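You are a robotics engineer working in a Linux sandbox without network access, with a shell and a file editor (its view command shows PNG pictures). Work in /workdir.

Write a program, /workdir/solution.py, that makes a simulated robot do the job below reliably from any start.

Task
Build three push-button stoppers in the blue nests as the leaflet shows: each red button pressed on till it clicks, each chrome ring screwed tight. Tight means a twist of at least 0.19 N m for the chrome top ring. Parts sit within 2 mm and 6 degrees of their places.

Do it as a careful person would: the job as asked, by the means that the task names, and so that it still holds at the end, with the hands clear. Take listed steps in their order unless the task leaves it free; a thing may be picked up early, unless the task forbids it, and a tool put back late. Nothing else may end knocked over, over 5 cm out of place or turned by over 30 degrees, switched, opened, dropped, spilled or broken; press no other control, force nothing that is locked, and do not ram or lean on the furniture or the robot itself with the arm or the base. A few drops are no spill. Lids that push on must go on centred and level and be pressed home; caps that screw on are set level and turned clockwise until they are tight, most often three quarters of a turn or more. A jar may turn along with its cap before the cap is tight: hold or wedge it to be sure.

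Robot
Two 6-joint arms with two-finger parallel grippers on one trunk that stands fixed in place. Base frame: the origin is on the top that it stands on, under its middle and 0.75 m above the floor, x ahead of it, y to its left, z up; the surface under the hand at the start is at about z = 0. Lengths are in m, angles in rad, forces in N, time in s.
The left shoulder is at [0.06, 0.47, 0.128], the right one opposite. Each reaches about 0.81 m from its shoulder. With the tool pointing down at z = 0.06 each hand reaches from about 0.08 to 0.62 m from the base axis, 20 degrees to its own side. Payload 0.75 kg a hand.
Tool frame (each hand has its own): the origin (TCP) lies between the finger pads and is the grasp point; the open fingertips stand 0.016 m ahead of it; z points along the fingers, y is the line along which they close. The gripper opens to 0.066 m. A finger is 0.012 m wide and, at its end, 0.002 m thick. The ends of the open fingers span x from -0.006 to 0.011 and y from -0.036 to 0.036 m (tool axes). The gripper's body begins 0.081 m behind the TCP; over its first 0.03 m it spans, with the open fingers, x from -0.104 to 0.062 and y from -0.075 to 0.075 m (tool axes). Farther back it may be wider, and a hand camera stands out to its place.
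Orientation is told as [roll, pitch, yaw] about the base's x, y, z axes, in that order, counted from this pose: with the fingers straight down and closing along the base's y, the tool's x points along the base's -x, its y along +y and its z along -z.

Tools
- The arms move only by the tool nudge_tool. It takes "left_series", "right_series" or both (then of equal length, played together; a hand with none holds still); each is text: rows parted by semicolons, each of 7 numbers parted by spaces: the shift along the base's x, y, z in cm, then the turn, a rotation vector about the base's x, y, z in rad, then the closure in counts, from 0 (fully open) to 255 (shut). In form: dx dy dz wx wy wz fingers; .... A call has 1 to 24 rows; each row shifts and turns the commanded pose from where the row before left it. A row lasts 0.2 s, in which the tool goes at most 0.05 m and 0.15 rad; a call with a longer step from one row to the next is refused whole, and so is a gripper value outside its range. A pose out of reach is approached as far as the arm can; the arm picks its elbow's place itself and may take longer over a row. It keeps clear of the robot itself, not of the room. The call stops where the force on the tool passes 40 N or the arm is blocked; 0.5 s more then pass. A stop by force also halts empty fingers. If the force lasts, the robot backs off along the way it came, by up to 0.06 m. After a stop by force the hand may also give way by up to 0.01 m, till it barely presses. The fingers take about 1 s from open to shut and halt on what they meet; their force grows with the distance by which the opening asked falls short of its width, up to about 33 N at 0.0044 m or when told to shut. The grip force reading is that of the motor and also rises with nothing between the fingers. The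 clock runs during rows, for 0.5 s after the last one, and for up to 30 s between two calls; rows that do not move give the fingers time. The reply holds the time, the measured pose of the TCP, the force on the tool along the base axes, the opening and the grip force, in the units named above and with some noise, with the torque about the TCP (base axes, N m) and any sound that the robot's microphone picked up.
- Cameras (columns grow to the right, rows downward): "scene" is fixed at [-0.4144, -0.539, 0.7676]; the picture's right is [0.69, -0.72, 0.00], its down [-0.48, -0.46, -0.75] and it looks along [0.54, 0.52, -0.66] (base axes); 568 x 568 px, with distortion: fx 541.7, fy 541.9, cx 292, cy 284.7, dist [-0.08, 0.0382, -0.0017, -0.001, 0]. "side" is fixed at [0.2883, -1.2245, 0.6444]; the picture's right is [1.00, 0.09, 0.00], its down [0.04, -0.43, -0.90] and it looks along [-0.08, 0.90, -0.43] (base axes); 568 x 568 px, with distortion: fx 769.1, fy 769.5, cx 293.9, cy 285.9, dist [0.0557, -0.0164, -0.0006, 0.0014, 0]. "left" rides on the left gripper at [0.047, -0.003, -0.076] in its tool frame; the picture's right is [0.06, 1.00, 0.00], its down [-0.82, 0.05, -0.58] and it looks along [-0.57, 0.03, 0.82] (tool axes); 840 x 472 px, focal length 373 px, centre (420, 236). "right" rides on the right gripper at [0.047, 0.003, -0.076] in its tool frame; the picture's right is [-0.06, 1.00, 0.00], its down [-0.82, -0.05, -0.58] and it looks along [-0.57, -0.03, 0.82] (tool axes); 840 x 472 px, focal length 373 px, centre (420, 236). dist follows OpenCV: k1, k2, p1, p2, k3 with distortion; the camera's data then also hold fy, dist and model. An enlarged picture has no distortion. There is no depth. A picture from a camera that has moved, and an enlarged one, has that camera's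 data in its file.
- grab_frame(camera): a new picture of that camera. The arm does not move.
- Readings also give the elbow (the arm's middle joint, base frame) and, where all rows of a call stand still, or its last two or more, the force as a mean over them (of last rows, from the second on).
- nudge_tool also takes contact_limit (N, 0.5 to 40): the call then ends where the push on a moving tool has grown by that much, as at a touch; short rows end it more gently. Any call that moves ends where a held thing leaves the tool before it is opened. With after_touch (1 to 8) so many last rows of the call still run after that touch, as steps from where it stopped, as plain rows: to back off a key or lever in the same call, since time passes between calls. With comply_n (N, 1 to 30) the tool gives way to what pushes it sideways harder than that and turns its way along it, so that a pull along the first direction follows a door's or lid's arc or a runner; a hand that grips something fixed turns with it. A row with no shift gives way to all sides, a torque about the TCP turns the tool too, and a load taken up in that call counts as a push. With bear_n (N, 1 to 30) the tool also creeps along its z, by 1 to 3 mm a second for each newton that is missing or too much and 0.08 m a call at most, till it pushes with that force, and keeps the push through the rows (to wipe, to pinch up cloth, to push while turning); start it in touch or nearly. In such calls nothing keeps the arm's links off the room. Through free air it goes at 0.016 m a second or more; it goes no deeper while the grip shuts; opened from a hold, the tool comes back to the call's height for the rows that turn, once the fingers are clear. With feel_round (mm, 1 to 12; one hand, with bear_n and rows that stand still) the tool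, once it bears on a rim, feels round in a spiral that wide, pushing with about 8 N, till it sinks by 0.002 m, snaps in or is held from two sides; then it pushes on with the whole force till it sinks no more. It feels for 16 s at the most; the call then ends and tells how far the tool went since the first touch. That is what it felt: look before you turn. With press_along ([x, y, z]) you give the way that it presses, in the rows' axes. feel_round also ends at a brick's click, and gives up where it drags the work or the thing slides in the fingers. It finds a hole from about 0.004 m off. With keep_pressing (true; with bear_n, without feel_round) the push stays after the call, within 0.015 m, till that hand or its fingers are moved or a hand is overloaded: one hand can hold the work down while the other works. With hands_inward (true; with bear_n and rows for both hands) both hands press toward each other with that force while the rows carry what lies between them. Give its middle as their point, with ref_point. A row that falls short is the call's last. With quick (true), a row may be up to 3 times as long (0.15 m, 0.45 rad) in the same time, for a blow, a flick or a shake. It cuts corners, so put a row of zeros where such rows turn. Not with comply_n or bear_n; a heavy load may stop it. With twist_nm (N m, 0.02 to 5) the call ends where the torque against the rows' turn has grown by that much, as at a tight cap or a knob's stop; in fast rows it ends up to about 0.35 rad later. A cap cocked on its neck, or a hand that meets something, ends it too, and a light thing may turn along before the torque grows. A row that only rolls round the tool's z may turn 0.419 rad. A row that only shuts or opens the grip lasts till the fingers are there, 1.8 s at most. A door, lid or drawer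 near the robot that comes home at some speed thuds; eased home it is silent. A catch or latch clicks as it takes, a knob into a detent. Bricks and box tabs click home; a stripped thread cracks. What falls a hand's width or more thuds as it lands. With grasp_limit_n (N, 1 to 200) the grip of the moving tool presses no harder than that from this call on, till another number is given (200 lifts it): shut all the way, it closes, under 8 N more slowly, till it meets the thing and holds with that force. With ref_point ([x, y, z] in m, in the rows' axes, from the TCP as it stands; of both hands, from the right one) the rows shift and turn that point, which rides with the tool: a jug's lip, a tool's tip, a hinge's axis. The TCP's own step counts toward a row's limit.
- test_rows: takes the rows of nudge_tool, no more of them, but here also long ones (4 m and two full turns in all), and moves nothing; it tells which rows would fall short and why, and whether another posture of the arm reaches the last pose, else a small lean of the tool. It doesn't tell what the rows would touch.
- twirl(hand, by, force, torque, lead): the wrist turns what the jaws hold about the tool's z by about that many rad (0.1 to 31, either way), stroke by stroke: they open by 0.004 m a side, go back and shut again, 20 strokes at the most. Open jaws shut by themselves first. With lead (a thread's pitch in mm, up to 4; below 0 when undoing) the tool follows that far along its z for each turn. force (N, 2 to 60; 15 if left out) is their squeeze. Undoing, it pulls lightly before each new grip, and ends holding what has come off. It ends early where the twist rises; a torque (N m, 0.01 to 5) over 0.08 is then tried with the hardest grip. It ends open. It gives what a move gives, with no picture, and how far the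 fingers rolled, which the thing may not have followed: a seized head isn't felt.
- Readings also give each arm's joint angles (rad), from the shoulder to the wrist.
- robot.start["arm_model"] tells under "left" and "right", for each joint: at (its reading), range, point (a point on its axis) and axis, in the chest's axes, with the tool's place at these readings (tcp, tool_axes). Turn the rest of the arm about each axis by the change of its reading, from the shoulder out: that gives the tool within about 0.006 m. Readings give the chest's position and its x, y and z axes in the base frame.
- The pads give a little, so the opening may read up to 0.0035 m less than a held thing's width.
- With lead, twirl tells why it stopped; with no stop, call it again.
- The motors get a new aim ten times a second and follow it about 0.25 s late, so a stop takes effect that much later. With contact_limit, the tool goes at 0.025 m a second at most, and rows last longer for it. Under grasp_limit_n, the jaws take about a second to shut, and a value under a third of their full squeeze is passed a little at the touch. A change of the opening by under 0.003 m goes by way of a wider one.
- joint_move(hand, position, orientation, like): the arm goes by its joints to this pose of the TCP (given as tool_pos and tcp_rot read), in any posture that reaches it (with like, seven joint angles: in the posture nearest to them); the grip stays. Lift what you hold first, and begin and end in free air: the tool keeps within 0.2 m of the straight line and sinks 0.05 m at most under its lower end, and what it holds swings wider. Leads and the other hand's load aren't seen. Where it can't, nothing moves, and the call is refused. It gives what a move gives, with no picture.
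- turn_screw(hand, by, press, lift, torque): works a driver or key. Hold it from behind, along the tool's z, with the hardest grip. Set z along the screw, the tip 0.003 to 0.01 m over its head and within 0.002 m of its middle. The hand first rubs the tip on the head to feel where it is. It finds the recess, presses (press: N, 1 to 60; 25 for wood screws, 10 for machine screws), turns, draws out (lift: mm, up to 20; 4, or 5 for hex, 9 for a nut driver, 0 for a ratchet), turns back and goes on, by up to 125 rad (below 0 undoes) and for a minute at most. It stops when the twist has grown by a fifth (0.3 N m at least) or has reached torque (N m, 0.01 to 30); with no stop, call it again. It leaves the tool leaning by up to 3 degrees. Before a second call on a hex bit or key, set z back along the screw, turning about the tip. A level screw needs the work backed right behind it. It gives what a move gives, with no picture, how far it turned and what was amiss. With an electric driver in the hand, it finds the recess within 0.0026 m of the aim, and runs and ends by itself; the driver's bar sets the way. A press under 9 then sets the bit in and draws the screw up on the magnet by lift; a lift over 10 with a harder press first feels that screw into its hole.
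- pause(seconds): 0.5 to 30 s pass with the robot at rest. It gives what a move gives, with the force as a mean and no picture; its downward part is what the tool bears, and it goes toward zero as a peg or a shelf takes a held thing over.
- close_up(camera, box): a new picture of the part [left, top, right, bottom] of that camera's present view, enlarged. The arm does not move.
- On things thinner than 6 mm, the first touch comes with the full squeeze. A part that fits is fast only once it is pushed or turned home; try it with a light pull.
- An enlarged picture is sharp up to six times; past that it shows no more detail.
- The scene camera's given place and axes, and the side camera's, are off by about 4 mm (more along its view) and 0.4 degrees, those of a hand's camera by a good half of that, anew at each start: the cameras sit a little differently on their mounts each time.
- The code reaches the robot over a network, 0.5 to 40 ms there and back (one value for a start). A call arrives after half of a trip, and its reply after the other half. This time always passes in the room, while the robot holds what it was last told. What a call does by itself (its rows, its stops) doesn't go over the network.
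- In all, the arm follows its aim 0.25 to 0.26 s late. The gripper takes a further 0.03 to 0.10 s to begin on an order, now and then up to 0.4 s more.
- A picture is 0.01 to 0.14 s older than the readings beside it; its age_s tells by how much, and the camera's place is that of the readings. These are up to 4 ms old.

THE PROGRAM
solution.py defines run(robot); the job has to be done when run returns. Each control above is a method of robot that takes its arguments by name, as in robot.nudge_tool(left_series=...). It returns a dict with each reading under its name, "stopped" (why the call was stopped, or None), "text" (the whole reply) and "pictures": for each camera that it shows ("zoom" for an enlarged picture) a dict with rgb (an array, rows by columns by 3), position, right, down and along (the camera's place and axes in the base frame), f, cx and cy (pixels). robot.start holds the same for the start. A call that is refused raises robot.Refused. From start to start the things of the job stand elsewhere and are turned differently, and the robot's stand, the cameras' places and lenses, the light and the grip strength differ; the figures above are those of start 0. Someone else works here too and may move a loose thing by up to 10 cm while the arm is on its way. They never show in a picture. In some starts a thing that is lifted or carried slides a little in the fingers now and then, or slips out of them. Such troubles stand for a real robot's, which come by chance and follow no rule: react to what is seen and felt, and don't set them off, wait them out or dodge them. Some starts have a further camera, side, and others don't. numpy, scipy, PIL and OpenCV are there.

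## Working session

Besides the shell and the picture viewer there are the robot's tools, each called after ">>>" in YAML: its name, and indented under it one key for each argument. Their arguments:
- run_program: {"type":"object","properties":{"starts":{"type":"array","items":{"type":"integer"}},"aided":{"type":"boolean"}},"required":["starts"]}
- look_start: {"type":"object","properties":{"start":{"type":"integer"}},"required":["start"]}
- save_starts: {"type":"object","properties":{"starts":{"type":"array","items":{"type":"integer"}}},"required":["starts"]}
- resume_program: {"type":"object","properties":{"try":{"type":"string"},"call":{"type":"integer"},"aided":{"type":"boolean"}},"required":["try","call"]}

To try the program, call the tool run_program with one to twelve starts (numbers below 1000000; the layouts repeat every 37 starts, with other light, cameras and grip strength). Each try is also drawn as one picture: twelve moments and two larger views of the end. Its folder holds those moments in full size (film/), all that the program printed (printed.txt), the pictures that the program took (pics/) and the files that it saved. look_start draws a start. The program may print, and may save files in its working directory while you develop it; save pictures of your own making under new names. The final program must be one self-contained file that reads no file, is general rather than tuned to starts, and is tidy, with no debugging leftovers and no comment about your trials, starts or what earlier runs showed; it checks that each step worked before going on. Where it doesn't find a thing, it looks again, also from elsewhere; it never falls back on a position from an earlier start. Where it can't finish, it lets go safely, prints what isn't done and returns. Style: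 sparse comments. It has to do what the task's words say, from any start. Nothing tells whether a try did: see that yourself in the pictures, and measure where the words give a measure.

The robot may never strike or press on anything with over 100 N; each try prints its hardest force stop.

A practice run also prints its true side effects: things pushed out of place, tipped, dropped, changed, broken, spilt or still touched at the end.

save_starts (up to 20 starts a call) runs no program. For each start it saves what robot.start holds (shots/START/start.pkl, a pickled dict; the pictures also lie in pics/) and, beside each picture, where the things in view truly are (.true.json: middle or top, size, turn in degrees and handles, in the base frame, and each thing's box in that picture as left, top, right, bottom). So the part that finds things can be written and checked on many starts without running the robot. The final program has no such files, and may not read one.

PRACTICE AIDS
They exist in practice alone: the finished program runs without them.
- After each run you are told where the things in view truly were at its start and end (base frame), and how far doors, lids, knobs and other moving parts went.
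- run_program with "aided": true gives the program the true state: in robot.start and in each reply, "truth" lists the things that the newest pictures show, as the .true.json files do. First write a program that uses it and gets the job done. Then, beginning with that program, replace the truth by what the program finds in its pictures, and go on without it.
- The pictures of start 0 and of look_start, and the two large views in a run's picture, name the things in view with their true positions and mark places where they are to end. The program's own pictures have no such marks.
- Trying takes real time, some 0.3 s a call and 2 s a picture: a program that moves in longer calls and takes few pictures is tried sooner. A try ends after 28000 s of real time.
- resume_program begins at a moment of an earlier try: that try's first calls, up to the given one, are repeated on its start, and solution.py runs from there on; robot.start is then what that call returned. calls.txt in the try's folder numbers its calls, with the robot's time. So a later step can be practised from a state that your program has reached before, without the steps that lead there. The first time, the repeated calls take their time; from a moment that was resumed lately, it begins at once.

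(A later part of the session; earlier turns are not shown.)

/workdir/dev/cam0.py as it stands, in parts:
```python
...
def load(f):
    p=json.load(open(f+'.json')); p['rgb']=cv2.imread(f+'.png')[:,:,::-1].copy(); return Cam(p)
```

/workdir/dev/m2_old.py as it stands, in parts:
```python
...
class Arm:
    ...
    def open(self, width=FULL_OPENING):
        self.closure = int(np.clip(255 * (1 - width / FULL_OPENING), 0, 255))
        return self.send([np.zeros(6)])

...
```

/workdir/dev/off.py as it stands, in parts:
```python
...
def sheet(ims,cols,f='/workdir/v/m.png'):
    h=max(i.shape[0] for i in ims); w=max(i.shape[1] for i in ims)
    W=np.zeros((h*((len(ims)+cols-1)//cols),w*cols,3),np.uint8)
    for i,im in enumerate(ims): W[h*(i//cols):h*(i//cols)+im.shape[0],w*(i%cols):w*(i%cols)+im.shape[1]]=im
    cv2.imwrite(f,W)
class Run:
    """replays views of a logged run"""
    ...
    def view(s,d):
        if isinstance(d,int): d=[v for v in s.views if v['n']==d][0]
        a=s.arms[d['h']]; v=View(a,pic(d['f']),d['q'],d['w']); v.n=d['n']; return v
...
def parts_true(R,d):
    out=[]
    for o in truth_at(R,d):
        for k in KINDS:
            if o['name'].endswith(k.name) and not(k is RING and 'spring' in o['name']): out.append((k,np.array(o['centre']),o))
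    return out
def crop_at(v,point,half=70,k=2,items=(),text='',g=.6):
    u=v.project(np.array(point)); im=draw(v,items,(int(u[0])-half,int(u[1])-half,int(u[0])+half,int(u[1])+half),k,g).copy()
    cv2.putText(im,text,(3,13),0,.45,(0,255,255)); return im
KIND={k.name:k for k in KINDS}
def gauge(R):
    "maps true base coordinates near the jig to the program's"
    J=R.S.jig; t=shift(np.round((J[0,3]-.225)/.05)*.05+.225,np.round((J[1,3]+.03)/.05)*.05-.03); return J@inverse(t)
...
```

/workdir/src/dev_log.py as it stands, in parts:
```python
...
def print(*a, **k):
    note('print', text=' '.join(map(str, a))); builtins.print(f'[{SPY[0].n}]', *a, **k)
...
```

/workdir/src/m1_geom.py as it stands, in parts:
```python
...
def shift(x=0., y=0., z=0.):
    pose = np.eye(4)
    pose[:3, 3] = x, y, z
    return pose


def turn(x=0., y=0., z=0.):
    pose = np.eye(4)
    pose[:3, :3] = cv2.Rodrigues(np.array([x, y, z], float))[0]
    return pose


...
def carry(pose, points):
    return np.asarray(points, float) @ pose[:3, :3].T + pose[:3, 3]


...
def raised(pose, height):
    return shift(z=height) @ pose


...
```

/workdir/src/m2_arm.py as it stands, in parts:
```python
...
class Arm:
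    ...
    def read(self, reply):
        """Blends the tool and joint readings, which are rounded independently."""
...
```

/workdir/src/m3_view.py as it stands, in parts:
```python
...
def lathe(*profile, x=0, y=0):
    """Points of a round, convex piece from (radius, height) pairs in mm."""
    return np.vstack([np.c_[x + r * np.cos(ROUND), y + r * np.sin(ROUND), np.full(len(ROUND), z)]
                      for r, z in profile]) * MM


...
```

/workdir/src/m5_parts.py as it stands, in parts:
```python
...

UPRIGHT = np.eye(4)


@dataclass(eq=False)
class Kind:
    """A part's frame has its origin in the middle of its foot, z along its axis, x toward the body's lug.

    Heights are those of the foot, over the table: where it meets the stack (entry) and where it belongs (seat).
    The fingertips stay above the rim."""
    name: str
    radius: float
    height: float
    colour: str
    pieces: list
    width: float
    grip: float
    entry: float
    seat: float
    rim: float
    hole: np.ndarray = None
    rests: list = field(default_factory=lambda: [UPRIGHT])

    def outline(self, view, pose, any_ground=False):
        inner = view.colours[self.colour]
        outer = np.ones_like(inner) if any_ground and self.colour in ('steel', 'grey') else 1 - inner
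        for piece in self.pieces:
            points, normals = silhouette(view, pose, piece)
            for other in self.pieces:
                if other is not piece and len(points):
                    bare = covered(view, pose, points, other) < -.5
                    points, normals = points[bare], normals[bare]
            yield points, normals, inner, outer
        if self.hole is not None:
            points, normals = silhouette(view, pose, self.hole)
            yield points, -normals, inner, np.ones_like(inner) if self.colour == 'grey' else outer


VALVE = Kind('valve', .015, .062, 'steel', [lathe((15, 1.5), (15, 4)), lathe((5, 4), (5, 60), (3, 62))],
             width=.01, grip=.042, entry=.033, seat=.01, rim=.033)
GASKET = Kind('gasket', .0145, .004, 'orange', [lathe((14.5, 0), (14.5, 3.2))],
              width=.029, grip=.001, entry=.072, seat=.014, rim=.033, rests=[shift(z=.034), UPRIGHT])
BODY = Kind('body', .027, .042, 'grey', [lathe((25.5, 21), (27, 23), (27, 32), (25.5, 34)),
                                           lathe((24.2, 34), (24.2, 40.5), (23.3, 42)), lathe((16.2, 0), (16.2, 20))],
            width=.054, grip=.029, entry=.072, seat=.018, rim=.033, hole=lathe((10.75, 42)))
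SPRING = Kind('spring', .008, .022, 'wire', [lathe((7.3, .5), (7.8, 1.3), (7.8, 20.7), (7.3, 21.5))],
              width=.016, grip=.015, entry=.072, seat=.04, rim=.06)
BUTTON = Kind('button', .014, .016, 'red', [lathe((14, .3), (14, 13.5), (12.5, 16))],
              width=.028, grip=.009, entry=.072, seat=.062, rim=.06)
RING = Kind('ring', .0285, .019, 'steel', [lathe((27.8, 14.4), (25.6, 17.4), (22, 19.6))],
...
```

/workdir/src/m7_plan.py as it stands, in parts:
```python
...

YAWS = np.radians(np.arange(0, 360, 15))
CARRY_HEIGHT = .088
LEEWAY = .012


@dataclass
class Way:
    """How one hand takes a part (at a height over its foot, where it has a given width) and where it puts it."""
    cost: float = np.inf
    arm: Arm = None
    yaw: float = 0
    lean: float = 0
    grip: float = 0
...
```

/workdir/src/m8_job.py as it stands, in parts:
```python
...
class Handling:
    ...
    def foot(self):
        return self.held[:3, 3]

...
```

```bash
cd /workdir; cat dev/off.py; cat > dev/f1.py <<'E'
import pickle,glob,numpy as np
rows=[]
for d in sorted(glob.glob('runs/019_start*')):
    L=pickle.load(open(d+'/log.pkl','rb'))
    for l in L:
        if l[0]=='note' and l[1]=='fell':
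            o=l[2]['thing']; at=l[2]['at']
            rows.append((l[2]['kind'],d[-7:],o,at))
for k in ['valve','gasket','body','spring','button','ring']:
    for kk,d,o,at in rows:
        if kk==k:
            if o is None: print(k,d,'none',at.round(3)); continue
            print(k,d,np.round(o['centre'],3),'tilt',o.get('tilt'),'yaw',o.get('yaw'),'dist %.0f'%(1000*np.hypot(*(np.array(o['centre'])-at)[:2])),'h %.0f'%(at[2]*1000))
print(rows[0])
E
python3 dev/f1.py
```

```text
# offline helpers: load modules and stored pictures
import sys,pickle,glob,json,os
import numpy as np, cv2
np.set_printoptions(precision=1,suppress=True,linewidth=200)
for f in sorted(glob.glob('/workdir/src/m[0-9]*.py')): exec(compile(open(f).read(),f,'exec'))
def pic(f):
    p=json.load(open(f[:-4]+'.json')); p['rgb']=cv2.imread(f)[:,:,::-1].copy(); return p
class Fake:
    def __init__(s,run):
        s.log=pickle.load(open(run+'/log.pkl','rb')); s.start=dict(s.log[0][2]); s.run=run
        s.start['pictures']={h:pic(f'{run}/pics/000_{h}.png') for h in SHOULDER}
    def frames(s):
        fs=[f for f in sorted(glob.glob(s.run+'/pics/*.png')) if '/000_' not in f]
        ii=[i for i,l in enumerate(s.log) if l[0]=='grab_frame']
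        return list(zip(fs,ii))
def mkview(arm,f,w=.066):
    p=pic(f); return View(arm,p,joints_for(arm.name,camera_pose(p)@inverse(arm.stated_mount)),w)
def draw(view,items,crop=None,k=1,g=.7):
    im=(255*(np.clip(view.image,0,255)/255)**g).astype(np.uint8)[:,:,::-1].copy()
    im=cv2.resize(im,None,fx=k,fy=k,interpolation=cv2.INTER_CUBIC)
    for outline,pose,col in items:
        for P,n,a,b in outline(view,pose):
            for u in view.project(carry(pose,P))*k:
                if 0<=u[0]<im.shape[1] and 0<=u[1]<im.shape[0]: im[int(u[1]),int(u[0])]=col
    if crop is not None:
        l,t,r,b=[int(c*k) for c in crop]; im=cv2.copyMakeBorder(im,900,900,900,900,0)[t+900:b+900,l+900:r+900]
    return im
def sheet(ims,cols,f='/workdir/v/m.png'):
    h=max(i.shape[0] for i in ims); w=max(i.shape[1] for i in ims)
    W=np.zeros((h*((len(ims)+cols-1)//cols),w*cols,3),np.uint8)
    for i,im in enumerate(ims): W[h*(i//cols):h*(i//cols)+im.shape[0],w*(i%cols):w*(i%cols)+im.shape[1]]=im
    cv2.imwrite(f,W)
class Run:
    """replays views of a logged run"""
    def __init__(s,name):
        s.F=F=Fake('/workdir/runs/'+name); s.log=F.log; s.S=S=Station(F); s.name=name
        cal=[l[2] for l in s.log if l[:2]==('note','cal')]
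        if cal:
            S.jig=cal[0]['jig']
            for a in S.arms:
                c=cal[0]['arms'][a.name]; a.offset,a.mount=c[:2]
                if len(c)>2: a.base=c[2]
        s.arms={a.name:a for a in S.arms}; s.truth={}
        if cal and 'leaflet' in cal[0]: S.leaflet=cal[0]['leaflet']
        if cal and 'wb' in cal[0]:
            for a in S.arms: a.white_balance=cal[0]['wb'][a.name]
        if os.path.exists(F.run+'/recal.pkl') and not os.environ.get('RAW'):
            S.jig,c=pickle.load(open(F.run+'/recal.pkl','rb'))
            for a in S.arms: a.offset,a.mount,a.base,a.white_balance=c[a.name]
        s.views=[]
        for i,l in enumerate(s.log):
            if l[:2]==('note','view'):
                tags={}
                for m in s.log[i+1:]:
                    if m[0]!='note' or m[1]=='view': break
                    tags[m[1]]=m[2]
                s.views.append(dict(l[2],i=i,tags=tags))
            elif l[0]!='note':
                for o in l[2].get('truth') or []: s.truth.setdefault(tuple(o['centre']),o)
        fs=sorted([f for f in glob.glob(F.run+'/pics/*.png') if '/000_' not in f and f.endswith(('left.png','right.png'))],key=lambda f:int(os.path.basename(f).split('_')[0]))
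        for d,f in zip(s.views,fs): d['f']=f; assert d['h'] in f
        if len(fs)!=len(s.views): print('views',len(s.views),'files',len(fs))
    def view(s,d):
        if isinstance(d,int): d=[v for v in s.views if v['n']==d][0]
        a=s.arms[d['h']]; v=View(a,pic(d['f']),d['q'],d['w']); v.n=d['n']; return v
def kind_of(o): return [k for k in KINDS if o['name'].endswith(k.name) and (k is not RING or 'spring' not in o['name'])][0]
RUNS=['012_start41','012_start12','012_start51','012_start18']
def episodes(R):
    """groups views by grip: list of dict tag->view record"""
    out=[]
    for d in R.views:
        for t,x in d['tags'].items():
            if t=='gripped': out.append({'kind':[k for k in KINDS if k.name==x['kind']][0]})
            if out and t in('gripped','inhand','aside','over','entry','seated','after'): out[-1][t]=d; out[-1].update({k:v for k,v in x.items() if k in('held','index')})
    return out

def recal(R):
    S=R.S; end=[i for i,l in enumerate(R.log) if l[:2]==('note','cal')][0]; C=None; first=set()
    for a in S.arms: a.offset,a.mount,a.base=np.zeros(6),a.stated_mount,np.zeros(3)
    for d in R.views:
        if d['i']>end: break
        v=R.view(d)
        if d['h'] not in first:
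            g=find_jig(v)
            if g is None: continue
            T=C or Calibration(S.arms,g)
            if T.add(v,g): C=T; first.add(d['h'])
        else: C.add(v,align_jig(v,C.jig))
    S.jig=C.jig; R.C=C; return C
def truth_at(R,d):
    for j in range(d['i'],-1,-1):
        if R.log[j][0]=='grab_frame': return R.log[j][2].get('truth') or []
def parts_true(R,d):
    out=[]
    for o in truth_at(R,d):
        for k in KINDS:
            if o['name'].endswith(k.name) and not(k is RING and 'spring' in o['name']): out.append((k,np.array(o['centre']),o))
    return out
def crop_at(v,point,half=70,k=2,items=(),text='',g=.6):
    u=v.project(np.array(point)); im=draw(v,items,(int(u[0])-half,int(u[1])-half,int(u[0])+half,int(u[1])+half),k,g).copy()
    cv2.putText(im,text,(3,13),0,.45,(0,255,255)); return im
KIND={k.name:k for k in KINDS}
def gauge(R):
    "maps true base coordinates near the jig to the program's"
    J=R.S.jig; t=shift(np.round((J[0,3]-.225)/.05)*.05+.225,np.round((J[1,3]+.03)/.05)*.05-.03); return J@inverse(t)
def hold_episodes(R):
    "per direct pick: kind, sight views, hold views (up to the first descent at the nest)"
    out=[]; cur=None; V={d['i']:d for d in R.views}; last=None
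    for i,l in enumerate(R.log):
        if i in V: last=V[i]
        if l[0]!='note': continue
        if l[1]=='pick': cur=dict(l[2],kind=KIND[l[2]['kind']],sights=[],holds=[],lined=False); out.append(cur)
        elif cur is None: continue
        elif l[1]=='sight>' and l[2]['ok']: cur['sights'].append(last)
        elif l[1]=='hold': cur['holds'].append(last)
        elif l[1]=='line_up>': cur['lined']=True
        elif l[1]=='descend>' and cur['lined']: cur=None
    return [e for e in out if len(e['holds'])>=4 and e['target'][2]>.005]
def true_middle(R,d,kind,near):
    c=[(np.linalg.norm(c-near),c,o) for kk,c,o in parts_true(R,d) if kk is kind]
    if not c or min(x[0] for x in c)>.02: return None
    _,c,o=min(c,key=lambda x:x[0])
    if kind is BODY: a=np.radians(o['yaw']-90); c=c-.004*np.array([np.cos(a),np.sin(a),0])
    if kind is RING: c=c-[0,0,.0005]
    return carry(gauge(R),c)
valve _start0 [-0.008  0.056  0.01 ] tilt 100 yaw 63.0 dist 191 h 140
valve _start0 [0.379 0.013 0.01 ] tilt 100 yaw -28.0 dist 156 h 147
valve start14 [0.196 0.282 0.01 ] tilt 100 yaw 125.0 dist 75 h 144
valve start14 [0.41  0.333 0.01 ] tilt 100 yaw -150.0 dist 117 h 142
valve start16 [0.537 0.344 0.01 ] tilt 100 yaw 157.0 dist 125 h 170
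valve start16 [0.395 0.284 0.01 ] tilt 100 yaw -14.0 dist 47 h 140
valve start19 [0.396 0.145 0.01 ] tilt 100 yaw 134.0 dist 44 h 142
valve start19 [0.396 0.145 0.01 ] tilt 100 yaw 134.0 dist 74 h 156
valve _start3 [0.28  0.343 0.013] tilt 94 yaw -42.0 dist 94 h 157
valve _start5 [0.397 0.065 0.01 ] tilt 100 yaw 144.0 dist 37 h 150
valve _start9 [0.391 0.33  0.013] tilt 94 yaw 40.0 dist 166 h 164
valve _start9 [0.437 0.049 0.031] tilt 0 yaw 179.0 dist 118 h 143
gasket _start0 [0.292 0.119 0.002] tilt 0 yaw -75.0 dist 36 h 107
gasket _start0 [0.311 0.31  0.014] tilt 90 yaw -5.0 dist 42 h 101
gasket _start0 [0.195 0.259 0.014] tilt 90 yaw -143.0 dist 100 h 111
gasket start12 [0.322 0.359 0.002] tilt 180 yaw -39.0 dist 105 h 105
gasket start12 [0.276 0.223 0.002] tilt 0 yaw -151.0 dist 24 h 138
gasket start14 [0.351 0.141 0.002] tilt 0 yaw -53.0 dist 136 h 112
gasket start14 [0.312 0.235 0.005] tilt 14 yaw 36.0 dist 13 h 103
gasket start14 [0.343 0.163 0.004] tilt 171 yaw 174.0 dist 99 h 120
gasket start16 [0.315 0.35  0.036] tilt 0 yaw -84.0 dist 51 h 110
gasket start16 [0.347 0.277 0.006] tilt 166 yaw -75.0 dist 28 h 128
gasket start19 [0.377 0.267 0.008] tilt 0 yaw -65.0 dist 72 h 107
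gasket start19 [0.345 0.232 0.011] tilt 42 yaw -117.0 dist 45 h 106
gasket _start3 [0.319 0.318 0.008] tilt 0 yaw -104.0 dist 54 h 108
gasket _start3 [0.33  0.224 0.002] tilt 180 yaw 99.0 dist 16 h 117
gasket _start3 [0.338 0.457 0.006] tilt 18 yaw -29.0 dist 83 h 116
gasket _start5 [0.384 0.286 0.008] tilt 0 yaw -79.0 dist 95 h 101
gasket _start9 [0.326 0.364 0.002] tilt 180 yaw -122.0 dist 133 h 107
body _start0 [0.216 0.495 0.021] tilt 180 yaw 143.0 dist 192 h 147
body start12 none [0.375 0.317 0.149]
body start12 [0.437 0.253 0.021] tilt 0 yaw 4.0 dist 45 h 129
body start12 [0.438 0.03  0.021] tilt 0 yaw 168.0 dist 15 h 129
body start14 [0.387 0.152 0.021] tilt 180 yaw -162.0 dist 59 h 129
body start14 [0.382 0.15  0.021] tilt 180 yaw -161.0 dist 23 h 136
body start16 [0.39  0.145 0.021] tilt 0 yaw 16.0 dist 126 h 132
body start16 [0.34  0.537 0.021] tilt 180 yaw -19.0 dist 116 h 131
body start19 [0.436 0.086 0.021] tilt 0 yaw 120.0 dist 11 h 128
body start19 none [0.297 0.063 0.122]
body _start3 [0.118 0.17  0.021] tilt 0 yaw -112.0 dist 55 h 134
body _start3 [0.414 0.312 0.021] tilt 0 yaw 102.0 dist 27 h 141
body _start3 [0.395 0.217 0.021] tilt 62 yaw 32.0 dist 9 h 135
body _start5 [0.497 0.399 0.024] tilt 90 yaw -165.0 dist 94 h 133
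body _start5 [ 0.409 -0.028  0.021] tilt 62 yaw -58.0 dist 41 h 131
body _start9 none [0.268 0.246 0.141]
spring _start0 [ 0.338 -0.007  0.011] tilt 0 yaw 31.0 dist 28 h 113
spring _start0 [ 0.401 -0.28   0.011] tilt 180 yaw 147.0 dist 66 h 150
spring _start0 [ 0.145 -0.069  0.011] tilt 180 yaw -47.0 dist 14 h 116
spring start12 [ 0.309 -0.182  0.008] tilt 90 yaw -114.0 dist 46 h 117
spring start14 [ 0.402 -0.194  0.008] tilt 90 yaw 101.0 dist 102 h 127
spring start14 [ 0.232 -0.11   0.011] tilt 0 yaw -4.0 dist 8 h 117
spring start16 [ 0.244 -0.197  0.011] tilt 0 yaw 73.0 dist 73 h 128
spring start16 [ 0.459 -0.251  0.011] tilt 0 yaw -141.0 dist 79 h 164
spring start19 none [ 0.384 -0.211  0.131]
spring start19 [ 0.261 -0.143  0.008] tilt 90 yaw 166.0 dist 110 h 126
spring start19 [ 0.415 -0.29   0.008] tilt 90 yaw 26.0 dist 99 h 120
spring _start3 [0.451 0.149 0.008] tilt 90 yaw -62.0 dist 57 h 113
spring _start3 [0.328 0.09  0.011] tilt 0 yaw 0.0 dist 66 h 117
spring _start5 [ 0.301 -0.213  0.011] tilt 0 yaw 15.0 dist 22 h 127
spring _start5 [ 0.301 -0.213  0.011] tilt 0 yaw 15.0 dist 87 h 126
spring _start5 [0.42  0.018 0.008] tilt 90 yaw -35.0 dist 119 h 115
spring _start9 [ 0.45  -0.179  0.011] tilt 0 yaw 50.0 dist 94 h 120
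spring _start9 [ 0.161 -0.034  0.008] tilt 90 yaw 105.0 dist 121 h 114
spring _start9 [ 0.48  -0.373  0.008] tilt 90 yaw 45.0 dist 71 h 117
button _start0 [ 0.382 -0.124  0.008] tilt 180 yaw 26.0 dist 189 h 130
button _start0 [ 0.087 -0.142  0.008] tilt 0 yaw 67.0 dist 31 h 108
button _start0 [ 0.382 -0.124  0.008] tilt 180 yaw 26.0 dist 101 h 109
button start12 [ 0.317 -0.371  0.008] tilt 0 yaw -38.0 dist 106 h 127
button start12 [ 0.453 -0.217  0.008] tilt 0 yaw -125.0 dist 102 h 108
button start14 [ 0.356 -0.059  0.014] tilt 89 yaw 36.0 dist 80 h 107
button start14 [0.382 0.067 0.008] tilt 0 yaw 135.0 dist 139 h 106
button start14 none [ 0.177 -0.129  0.193]
button start16 none [ 0.237 -0.076  0.111]
button start16 [ 0.127 -0.161  0.008] tilt 0 yaw 160.0 dist 82 h 142
button start16 [ 0.054 -0.111  0.014] tilt 86 yaw 0.0 dist 64 h 114
button start19 [0.424 0.04  0.008] tilt 180 yaw 98.0 dist 33 h 107
button _start3 none [ 0.201 -0.031  0.114]
button _start3 [ 0.187 -0.245  0.008] tilt 0 yaw 108.0 dist 83 h 128
button _start3 [ 0.384 -0.146  0.008] tilt 180 yaw 169.0 dist 127 h 113
button _start5 none [0.332 0.103 0.109]
button _start5 [ 0.33  -0.288  0.011] tilt 165 yaw -50.0 dist 116 h 164
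button _start9 [ 0.311 -0.199  0.008] tilt 0 yaw -46.0 dist 47 h 121
button _start9 [ 0.311 -0.199  0.008] tilt 0 yaw -46.0 dist 27 h 155
button _start9 [ 0.18  -0.134  0.008] tilt 0 yaw 135.0 dist 42 h 112
ring _start0 none [ 0.139 -0.229  0.107]
ring _start0 [ 0.431 -0.306  0.01 ] tilt 0 yaw 21.0 dist 92 h 109
ring start12 [ 0.387 -0.11   0.029] tilt 90 yaw 145.0 dist 113 h 173
ring start12 [ 0.227 -0.022  0.01 ] tilt 0 yaw 17.0 dist 34 h 107
ring start12 none [ 0.491 -0.306  0.114]
ring start14 [ 0.178 -0.278  0.01 ] tilt 0 yaw -67.0 dist 98 h 128
ring start14 [ 0.361 -0.04   0.01 ] tilt 180 yaw 43.0 dist 93 h 110
ring start16 none [ 0.28  -0.188  0.166]
ring start16 [0.394 0.035 0.01 ] tilt 0 yaw -144.0 dist 87 h 120
ring start16 [ 0.306 -0.422  0.01 ] tilt 0 yaw 61.0 dist 44 h 115
ring start19 none [ 0.43  -0.296  0.11 ]
ring _start3 none [0.366 0.034 0.119]
ring _start3 [0.374 0.068 0.01 ] tilt 0 yaw -24.0 dist 23 h 105
ring _start5 [ 0.44  -0.125  0.01 ] tilt 0 yaw -86.0 dist 109 h 112
ring _start5 [ 0.239 -0.17   0.01 ] tilt 0 yaw -176.0 dist 51 h 112
ring _start9 [ 0.429 -0.122  0.01 ] tilt 0 yaw 80.0 dist 31 h 106
ring _start9 [ 0.201 -0.088  0.01 ] tilt 0 yaw -157.0 dist 107 h 172
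('spring', '_start0', {'name': 'small steel spring', 'centre': [0.338, -0.007, 0.011], 'size': [0.017, 0.017, 0.022], 'yaw': 31.0, 'tilt': 0, 'foot_top_z': [0.0, 0.022]}, array([0.31246299, 0.00410573, 0.1131235 ]))
```

```bash
cd /workdir; cat > dev/f2.py <<'E'
exec(open('/workdir/dev/off.py').read())
import functools
NAMES=[os.path.basename(d) for d in sorted(glob.glob('/workdir/runs/019_start*'))]
def cases(kinds=None):
    for name in NAMES:
        R=Run(name); last=None; group=[]
        for d in R.views:
            t=d['tags'].get('fallen')
            if not t or (kinds and t['kind'] not in kinds): continue
            k=KIND[t['kind']]; c0=np.array(t['thing']['centre'])
            c=[(np.linalg.norm(c-c0),c,o) for kk,c,o in parts_true(R,d) if kk is k]
            if not c or min(x[0] for x in c)>.03: continue
            _,c,o=min(c,key=lambda x:x[0])
            yield R,d,k,carry(gauge(R),c),o,tuple(c0)
if __name__=='__main__':
    ims=[]; seen={}
    for R,d,k,c,o,key in cases(sys.argv[1].split(',')):
        if o['tilt']==0 and seen.setdefault((k.name,'n'),0)>=4: continue
        seen[key]=seen.get(key,0)+1
        if seen[key]>int(sys.argv[2]): continue
        if o['tilt']==0: seen[k.name,'n']+=1
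        v=R.view(d); ims.append(crop_at(v,c,int(sys.argv[3]),2 if int(sys.argv[3])<60 else 1,text=f"{R.name[9:]}:{d['n']} {o['tilt']}"))
    sheet(ims,8)
E
python3 dev/f2.py button,ring 2 90
```

```text
(no output)
```

View /workdir/v/m.png

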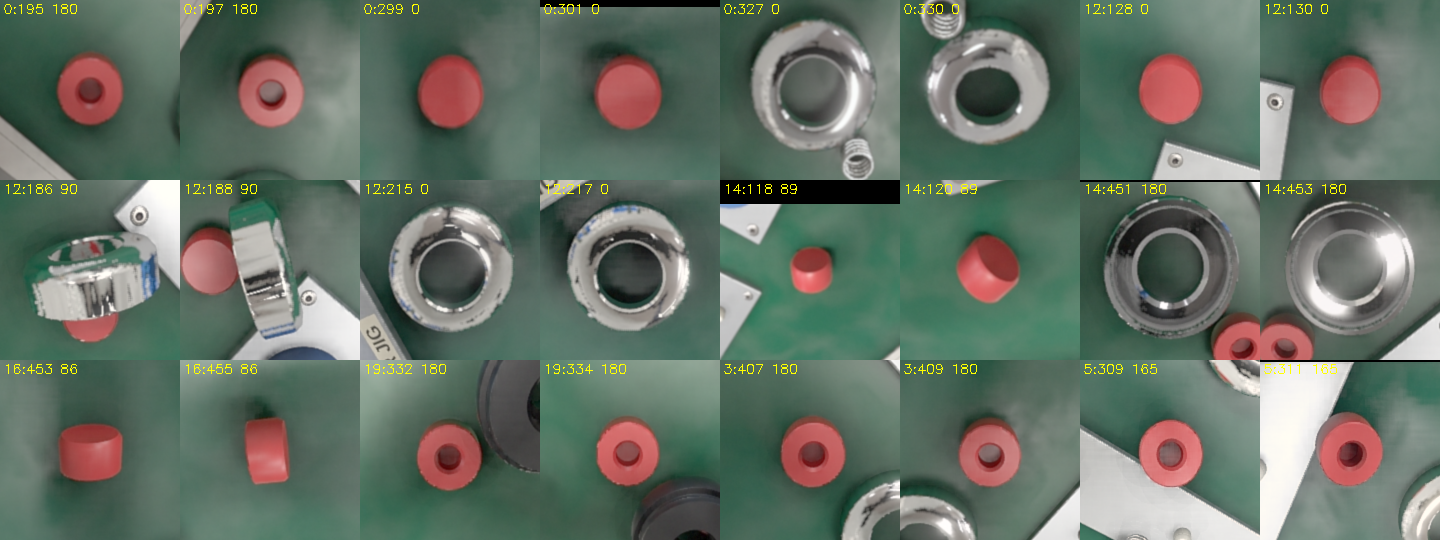

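```bash
cd /workdir; python3 dev/f2.py body,valve 2 100; cp v/m.png v/a.png; python3 dev/f2.py gasket,spring 2 50; cp v/m.png v/b.png
```

```text
(no output)
```

View /workdir/v/a.png

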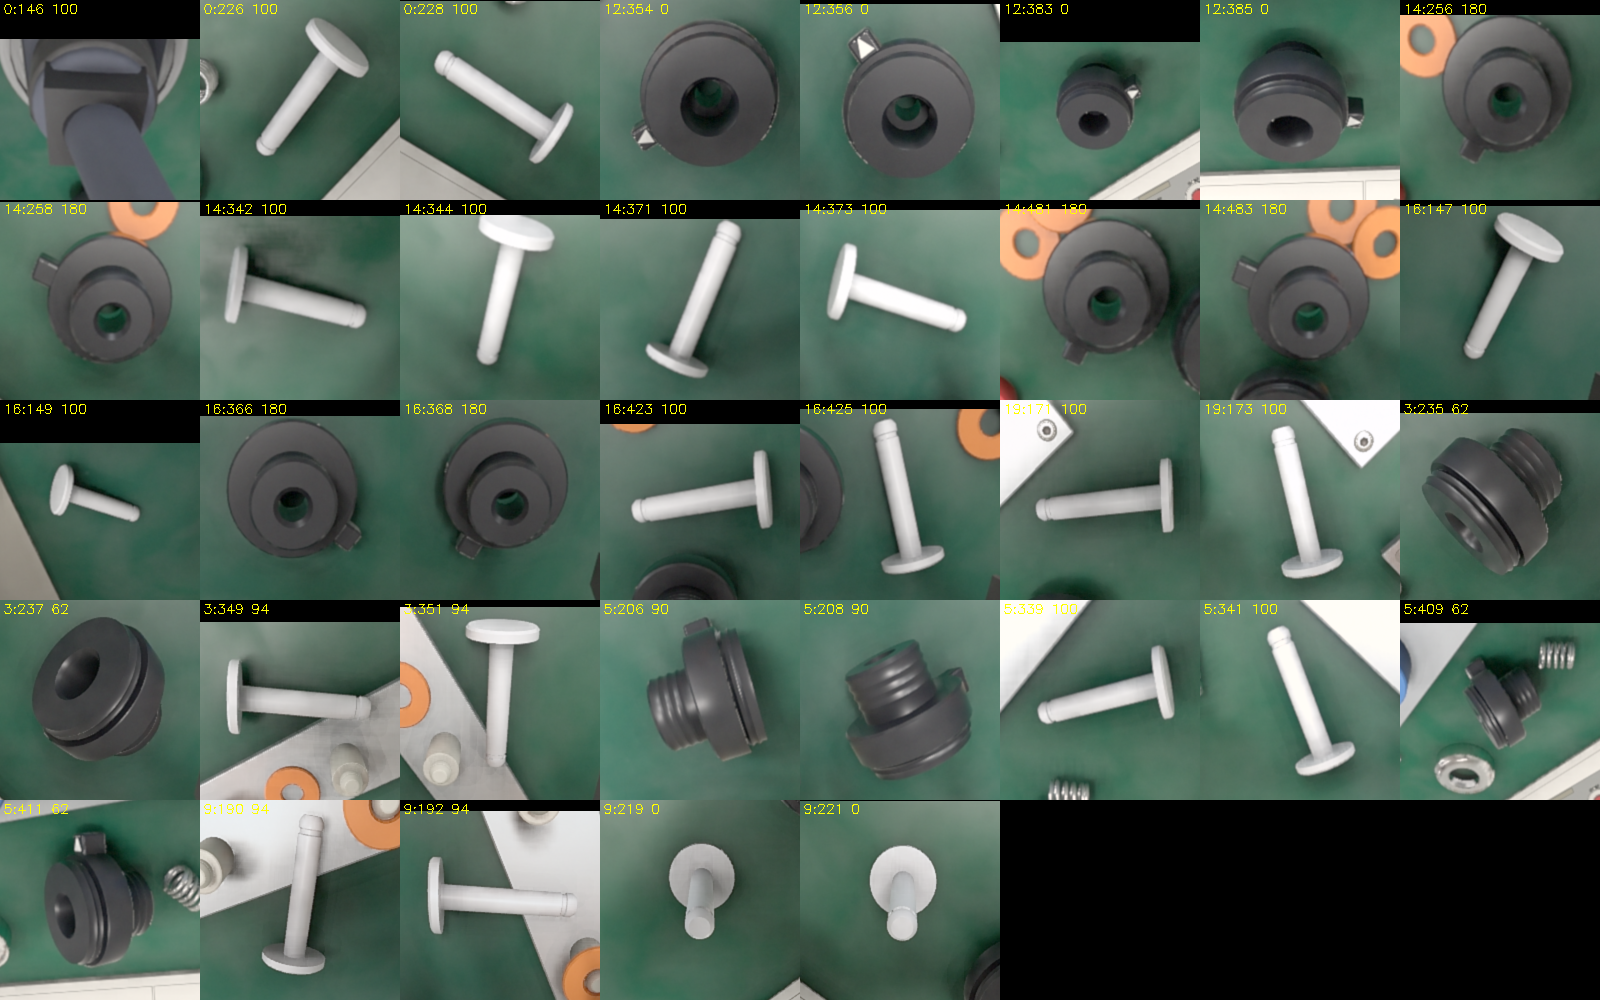

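View /workdir/v/b.png

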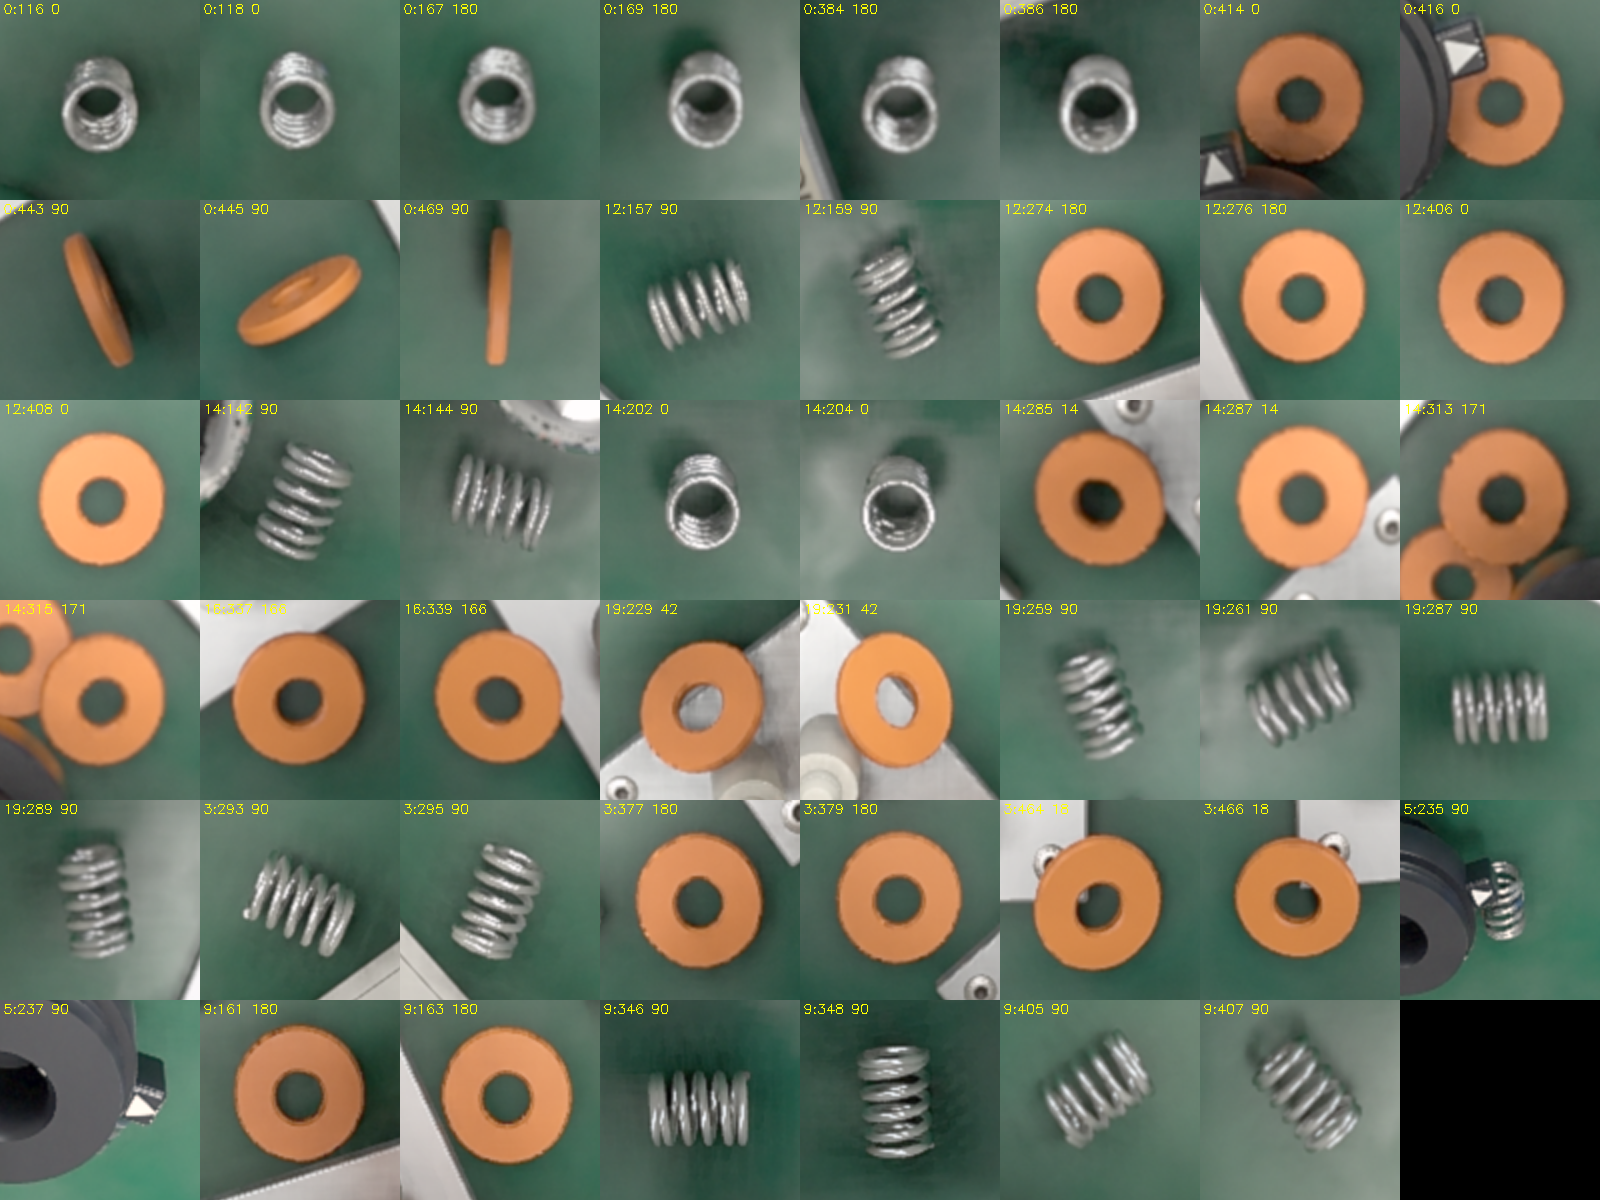

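```bash
cd /workdir; cp -r src keep/src_019
python3 - <<'E'
import re
p='src/m5_parts.py'; s=open(p).read()
s=s.replace('''    The fingertips stay above the rim."""''','''    The fingertips stay above the rim. A fallen part comes to rest with its axis at one of the tilts, in degrees."""''')
s=s.replace('''    rim: float
    hole: np.ndarray = None
    rests: list = field(default_factory=lambda: [UPRIGHT])
''','''    rim: float
    tilts: tuple = ()
    hole: np.ndarray = None

    def lowest(self, pose):
        return carry(pose, np.vstack([*self.pieces, [0, 0, 0]]))[:, 2].min()

    def rest(self, tilt, yaw):
        """The pose at that tilt on the table, with its middle over the origin."""
        pose = turn(z=yaw) @ turn(y=np.radians(tilt)) @ shift(z=-self.height / 2)
        return raised(pose, -self.lowest(pose))

    def fallen_rests(self):
        return [self.rest(tilt, yaw) for tilt in self.tilts for yaw in (YAWS if tilt < 180 else [0])]
''')
s=s.replace('''        if self.hole is not None:
''','''        if self.hole is not None and facing(view, pose) > .3:
''')
s=s.replace('''UPRIGHT = np.eye(4)

''','''YAWS = np.radians(np.arange(0, 360, 15))


def upright(pose):
    return pose[2, 2] > .985


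def facing(view, pose):
    """1 where the camera looks straight at a part's top, -1 at its foot."""
    return pose[:3, 2] @ (view.eye - pose[:3, 3]) / np.linalg.norm(view.eye - pose[:3, 3])

''')
s=s.replace("seat=.01, rim=.033)","seat=.01, rim=.033, tilts=(100,))")
s=s.replace("rim=.033, rests=[shift(z=.034), UPRIGHT])","rim=.033, tilts=(90,))")
s=s.replace("rim=.033, hole=lathe((10.75, 42)))","rim=.033, tilts=(62, 90, 180), hole=lathe((10.75, 42)))")
s=s.replace("seat=.04, rim=.06)","seat=.04, rim=.06, tilts=(90,))")
s=s.replace("seat=.062, rim=.06)","seat=.062, rim=.06, tilts=(88, 180))")
open(p,'w').write(s)
E
grep -n "UPRIGHT\|lowest_point\|field\|YAWS" src/m*.py
```

```text
src/m1_geom.py:2:from dataclasses import dataclass, field, replace
src/m5_parts.py:5:YAWS = np.radians(np.arange(0, 360, 15))
src/m5_parts.py:45:        return [self.rest(tilt, yaw) for tilt in self.tilts for yaw in (YAWS if tilt < 180 else [0])]
src/m7_plan.py:5:YAWS = np.radians(np.arange(0, 360, 15))
src/m7_plan.py:29:    return YAWS if standing(pose) else heading(pose[:, 2]) + np.array([0, np.pi])
src/m7_plan.py:36:def lowest_point(kind, pose):
src/m7_plan.py:42:    floor = lowest_point(part.kind, part.pose)
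src/m7_plan.py:56:    return raised(tool, CARRY_HEIGHT - min(lowest_tip(tool), lowest_point(kind, tool @ held)))
src/m8_job.py:223:        arm, pose = self.easiest([tool_pose(point, yaw) for yaw in YAWS], lambda arm, pose: 9 * abs(arm.solve(pose)[5] + 2.5))
```

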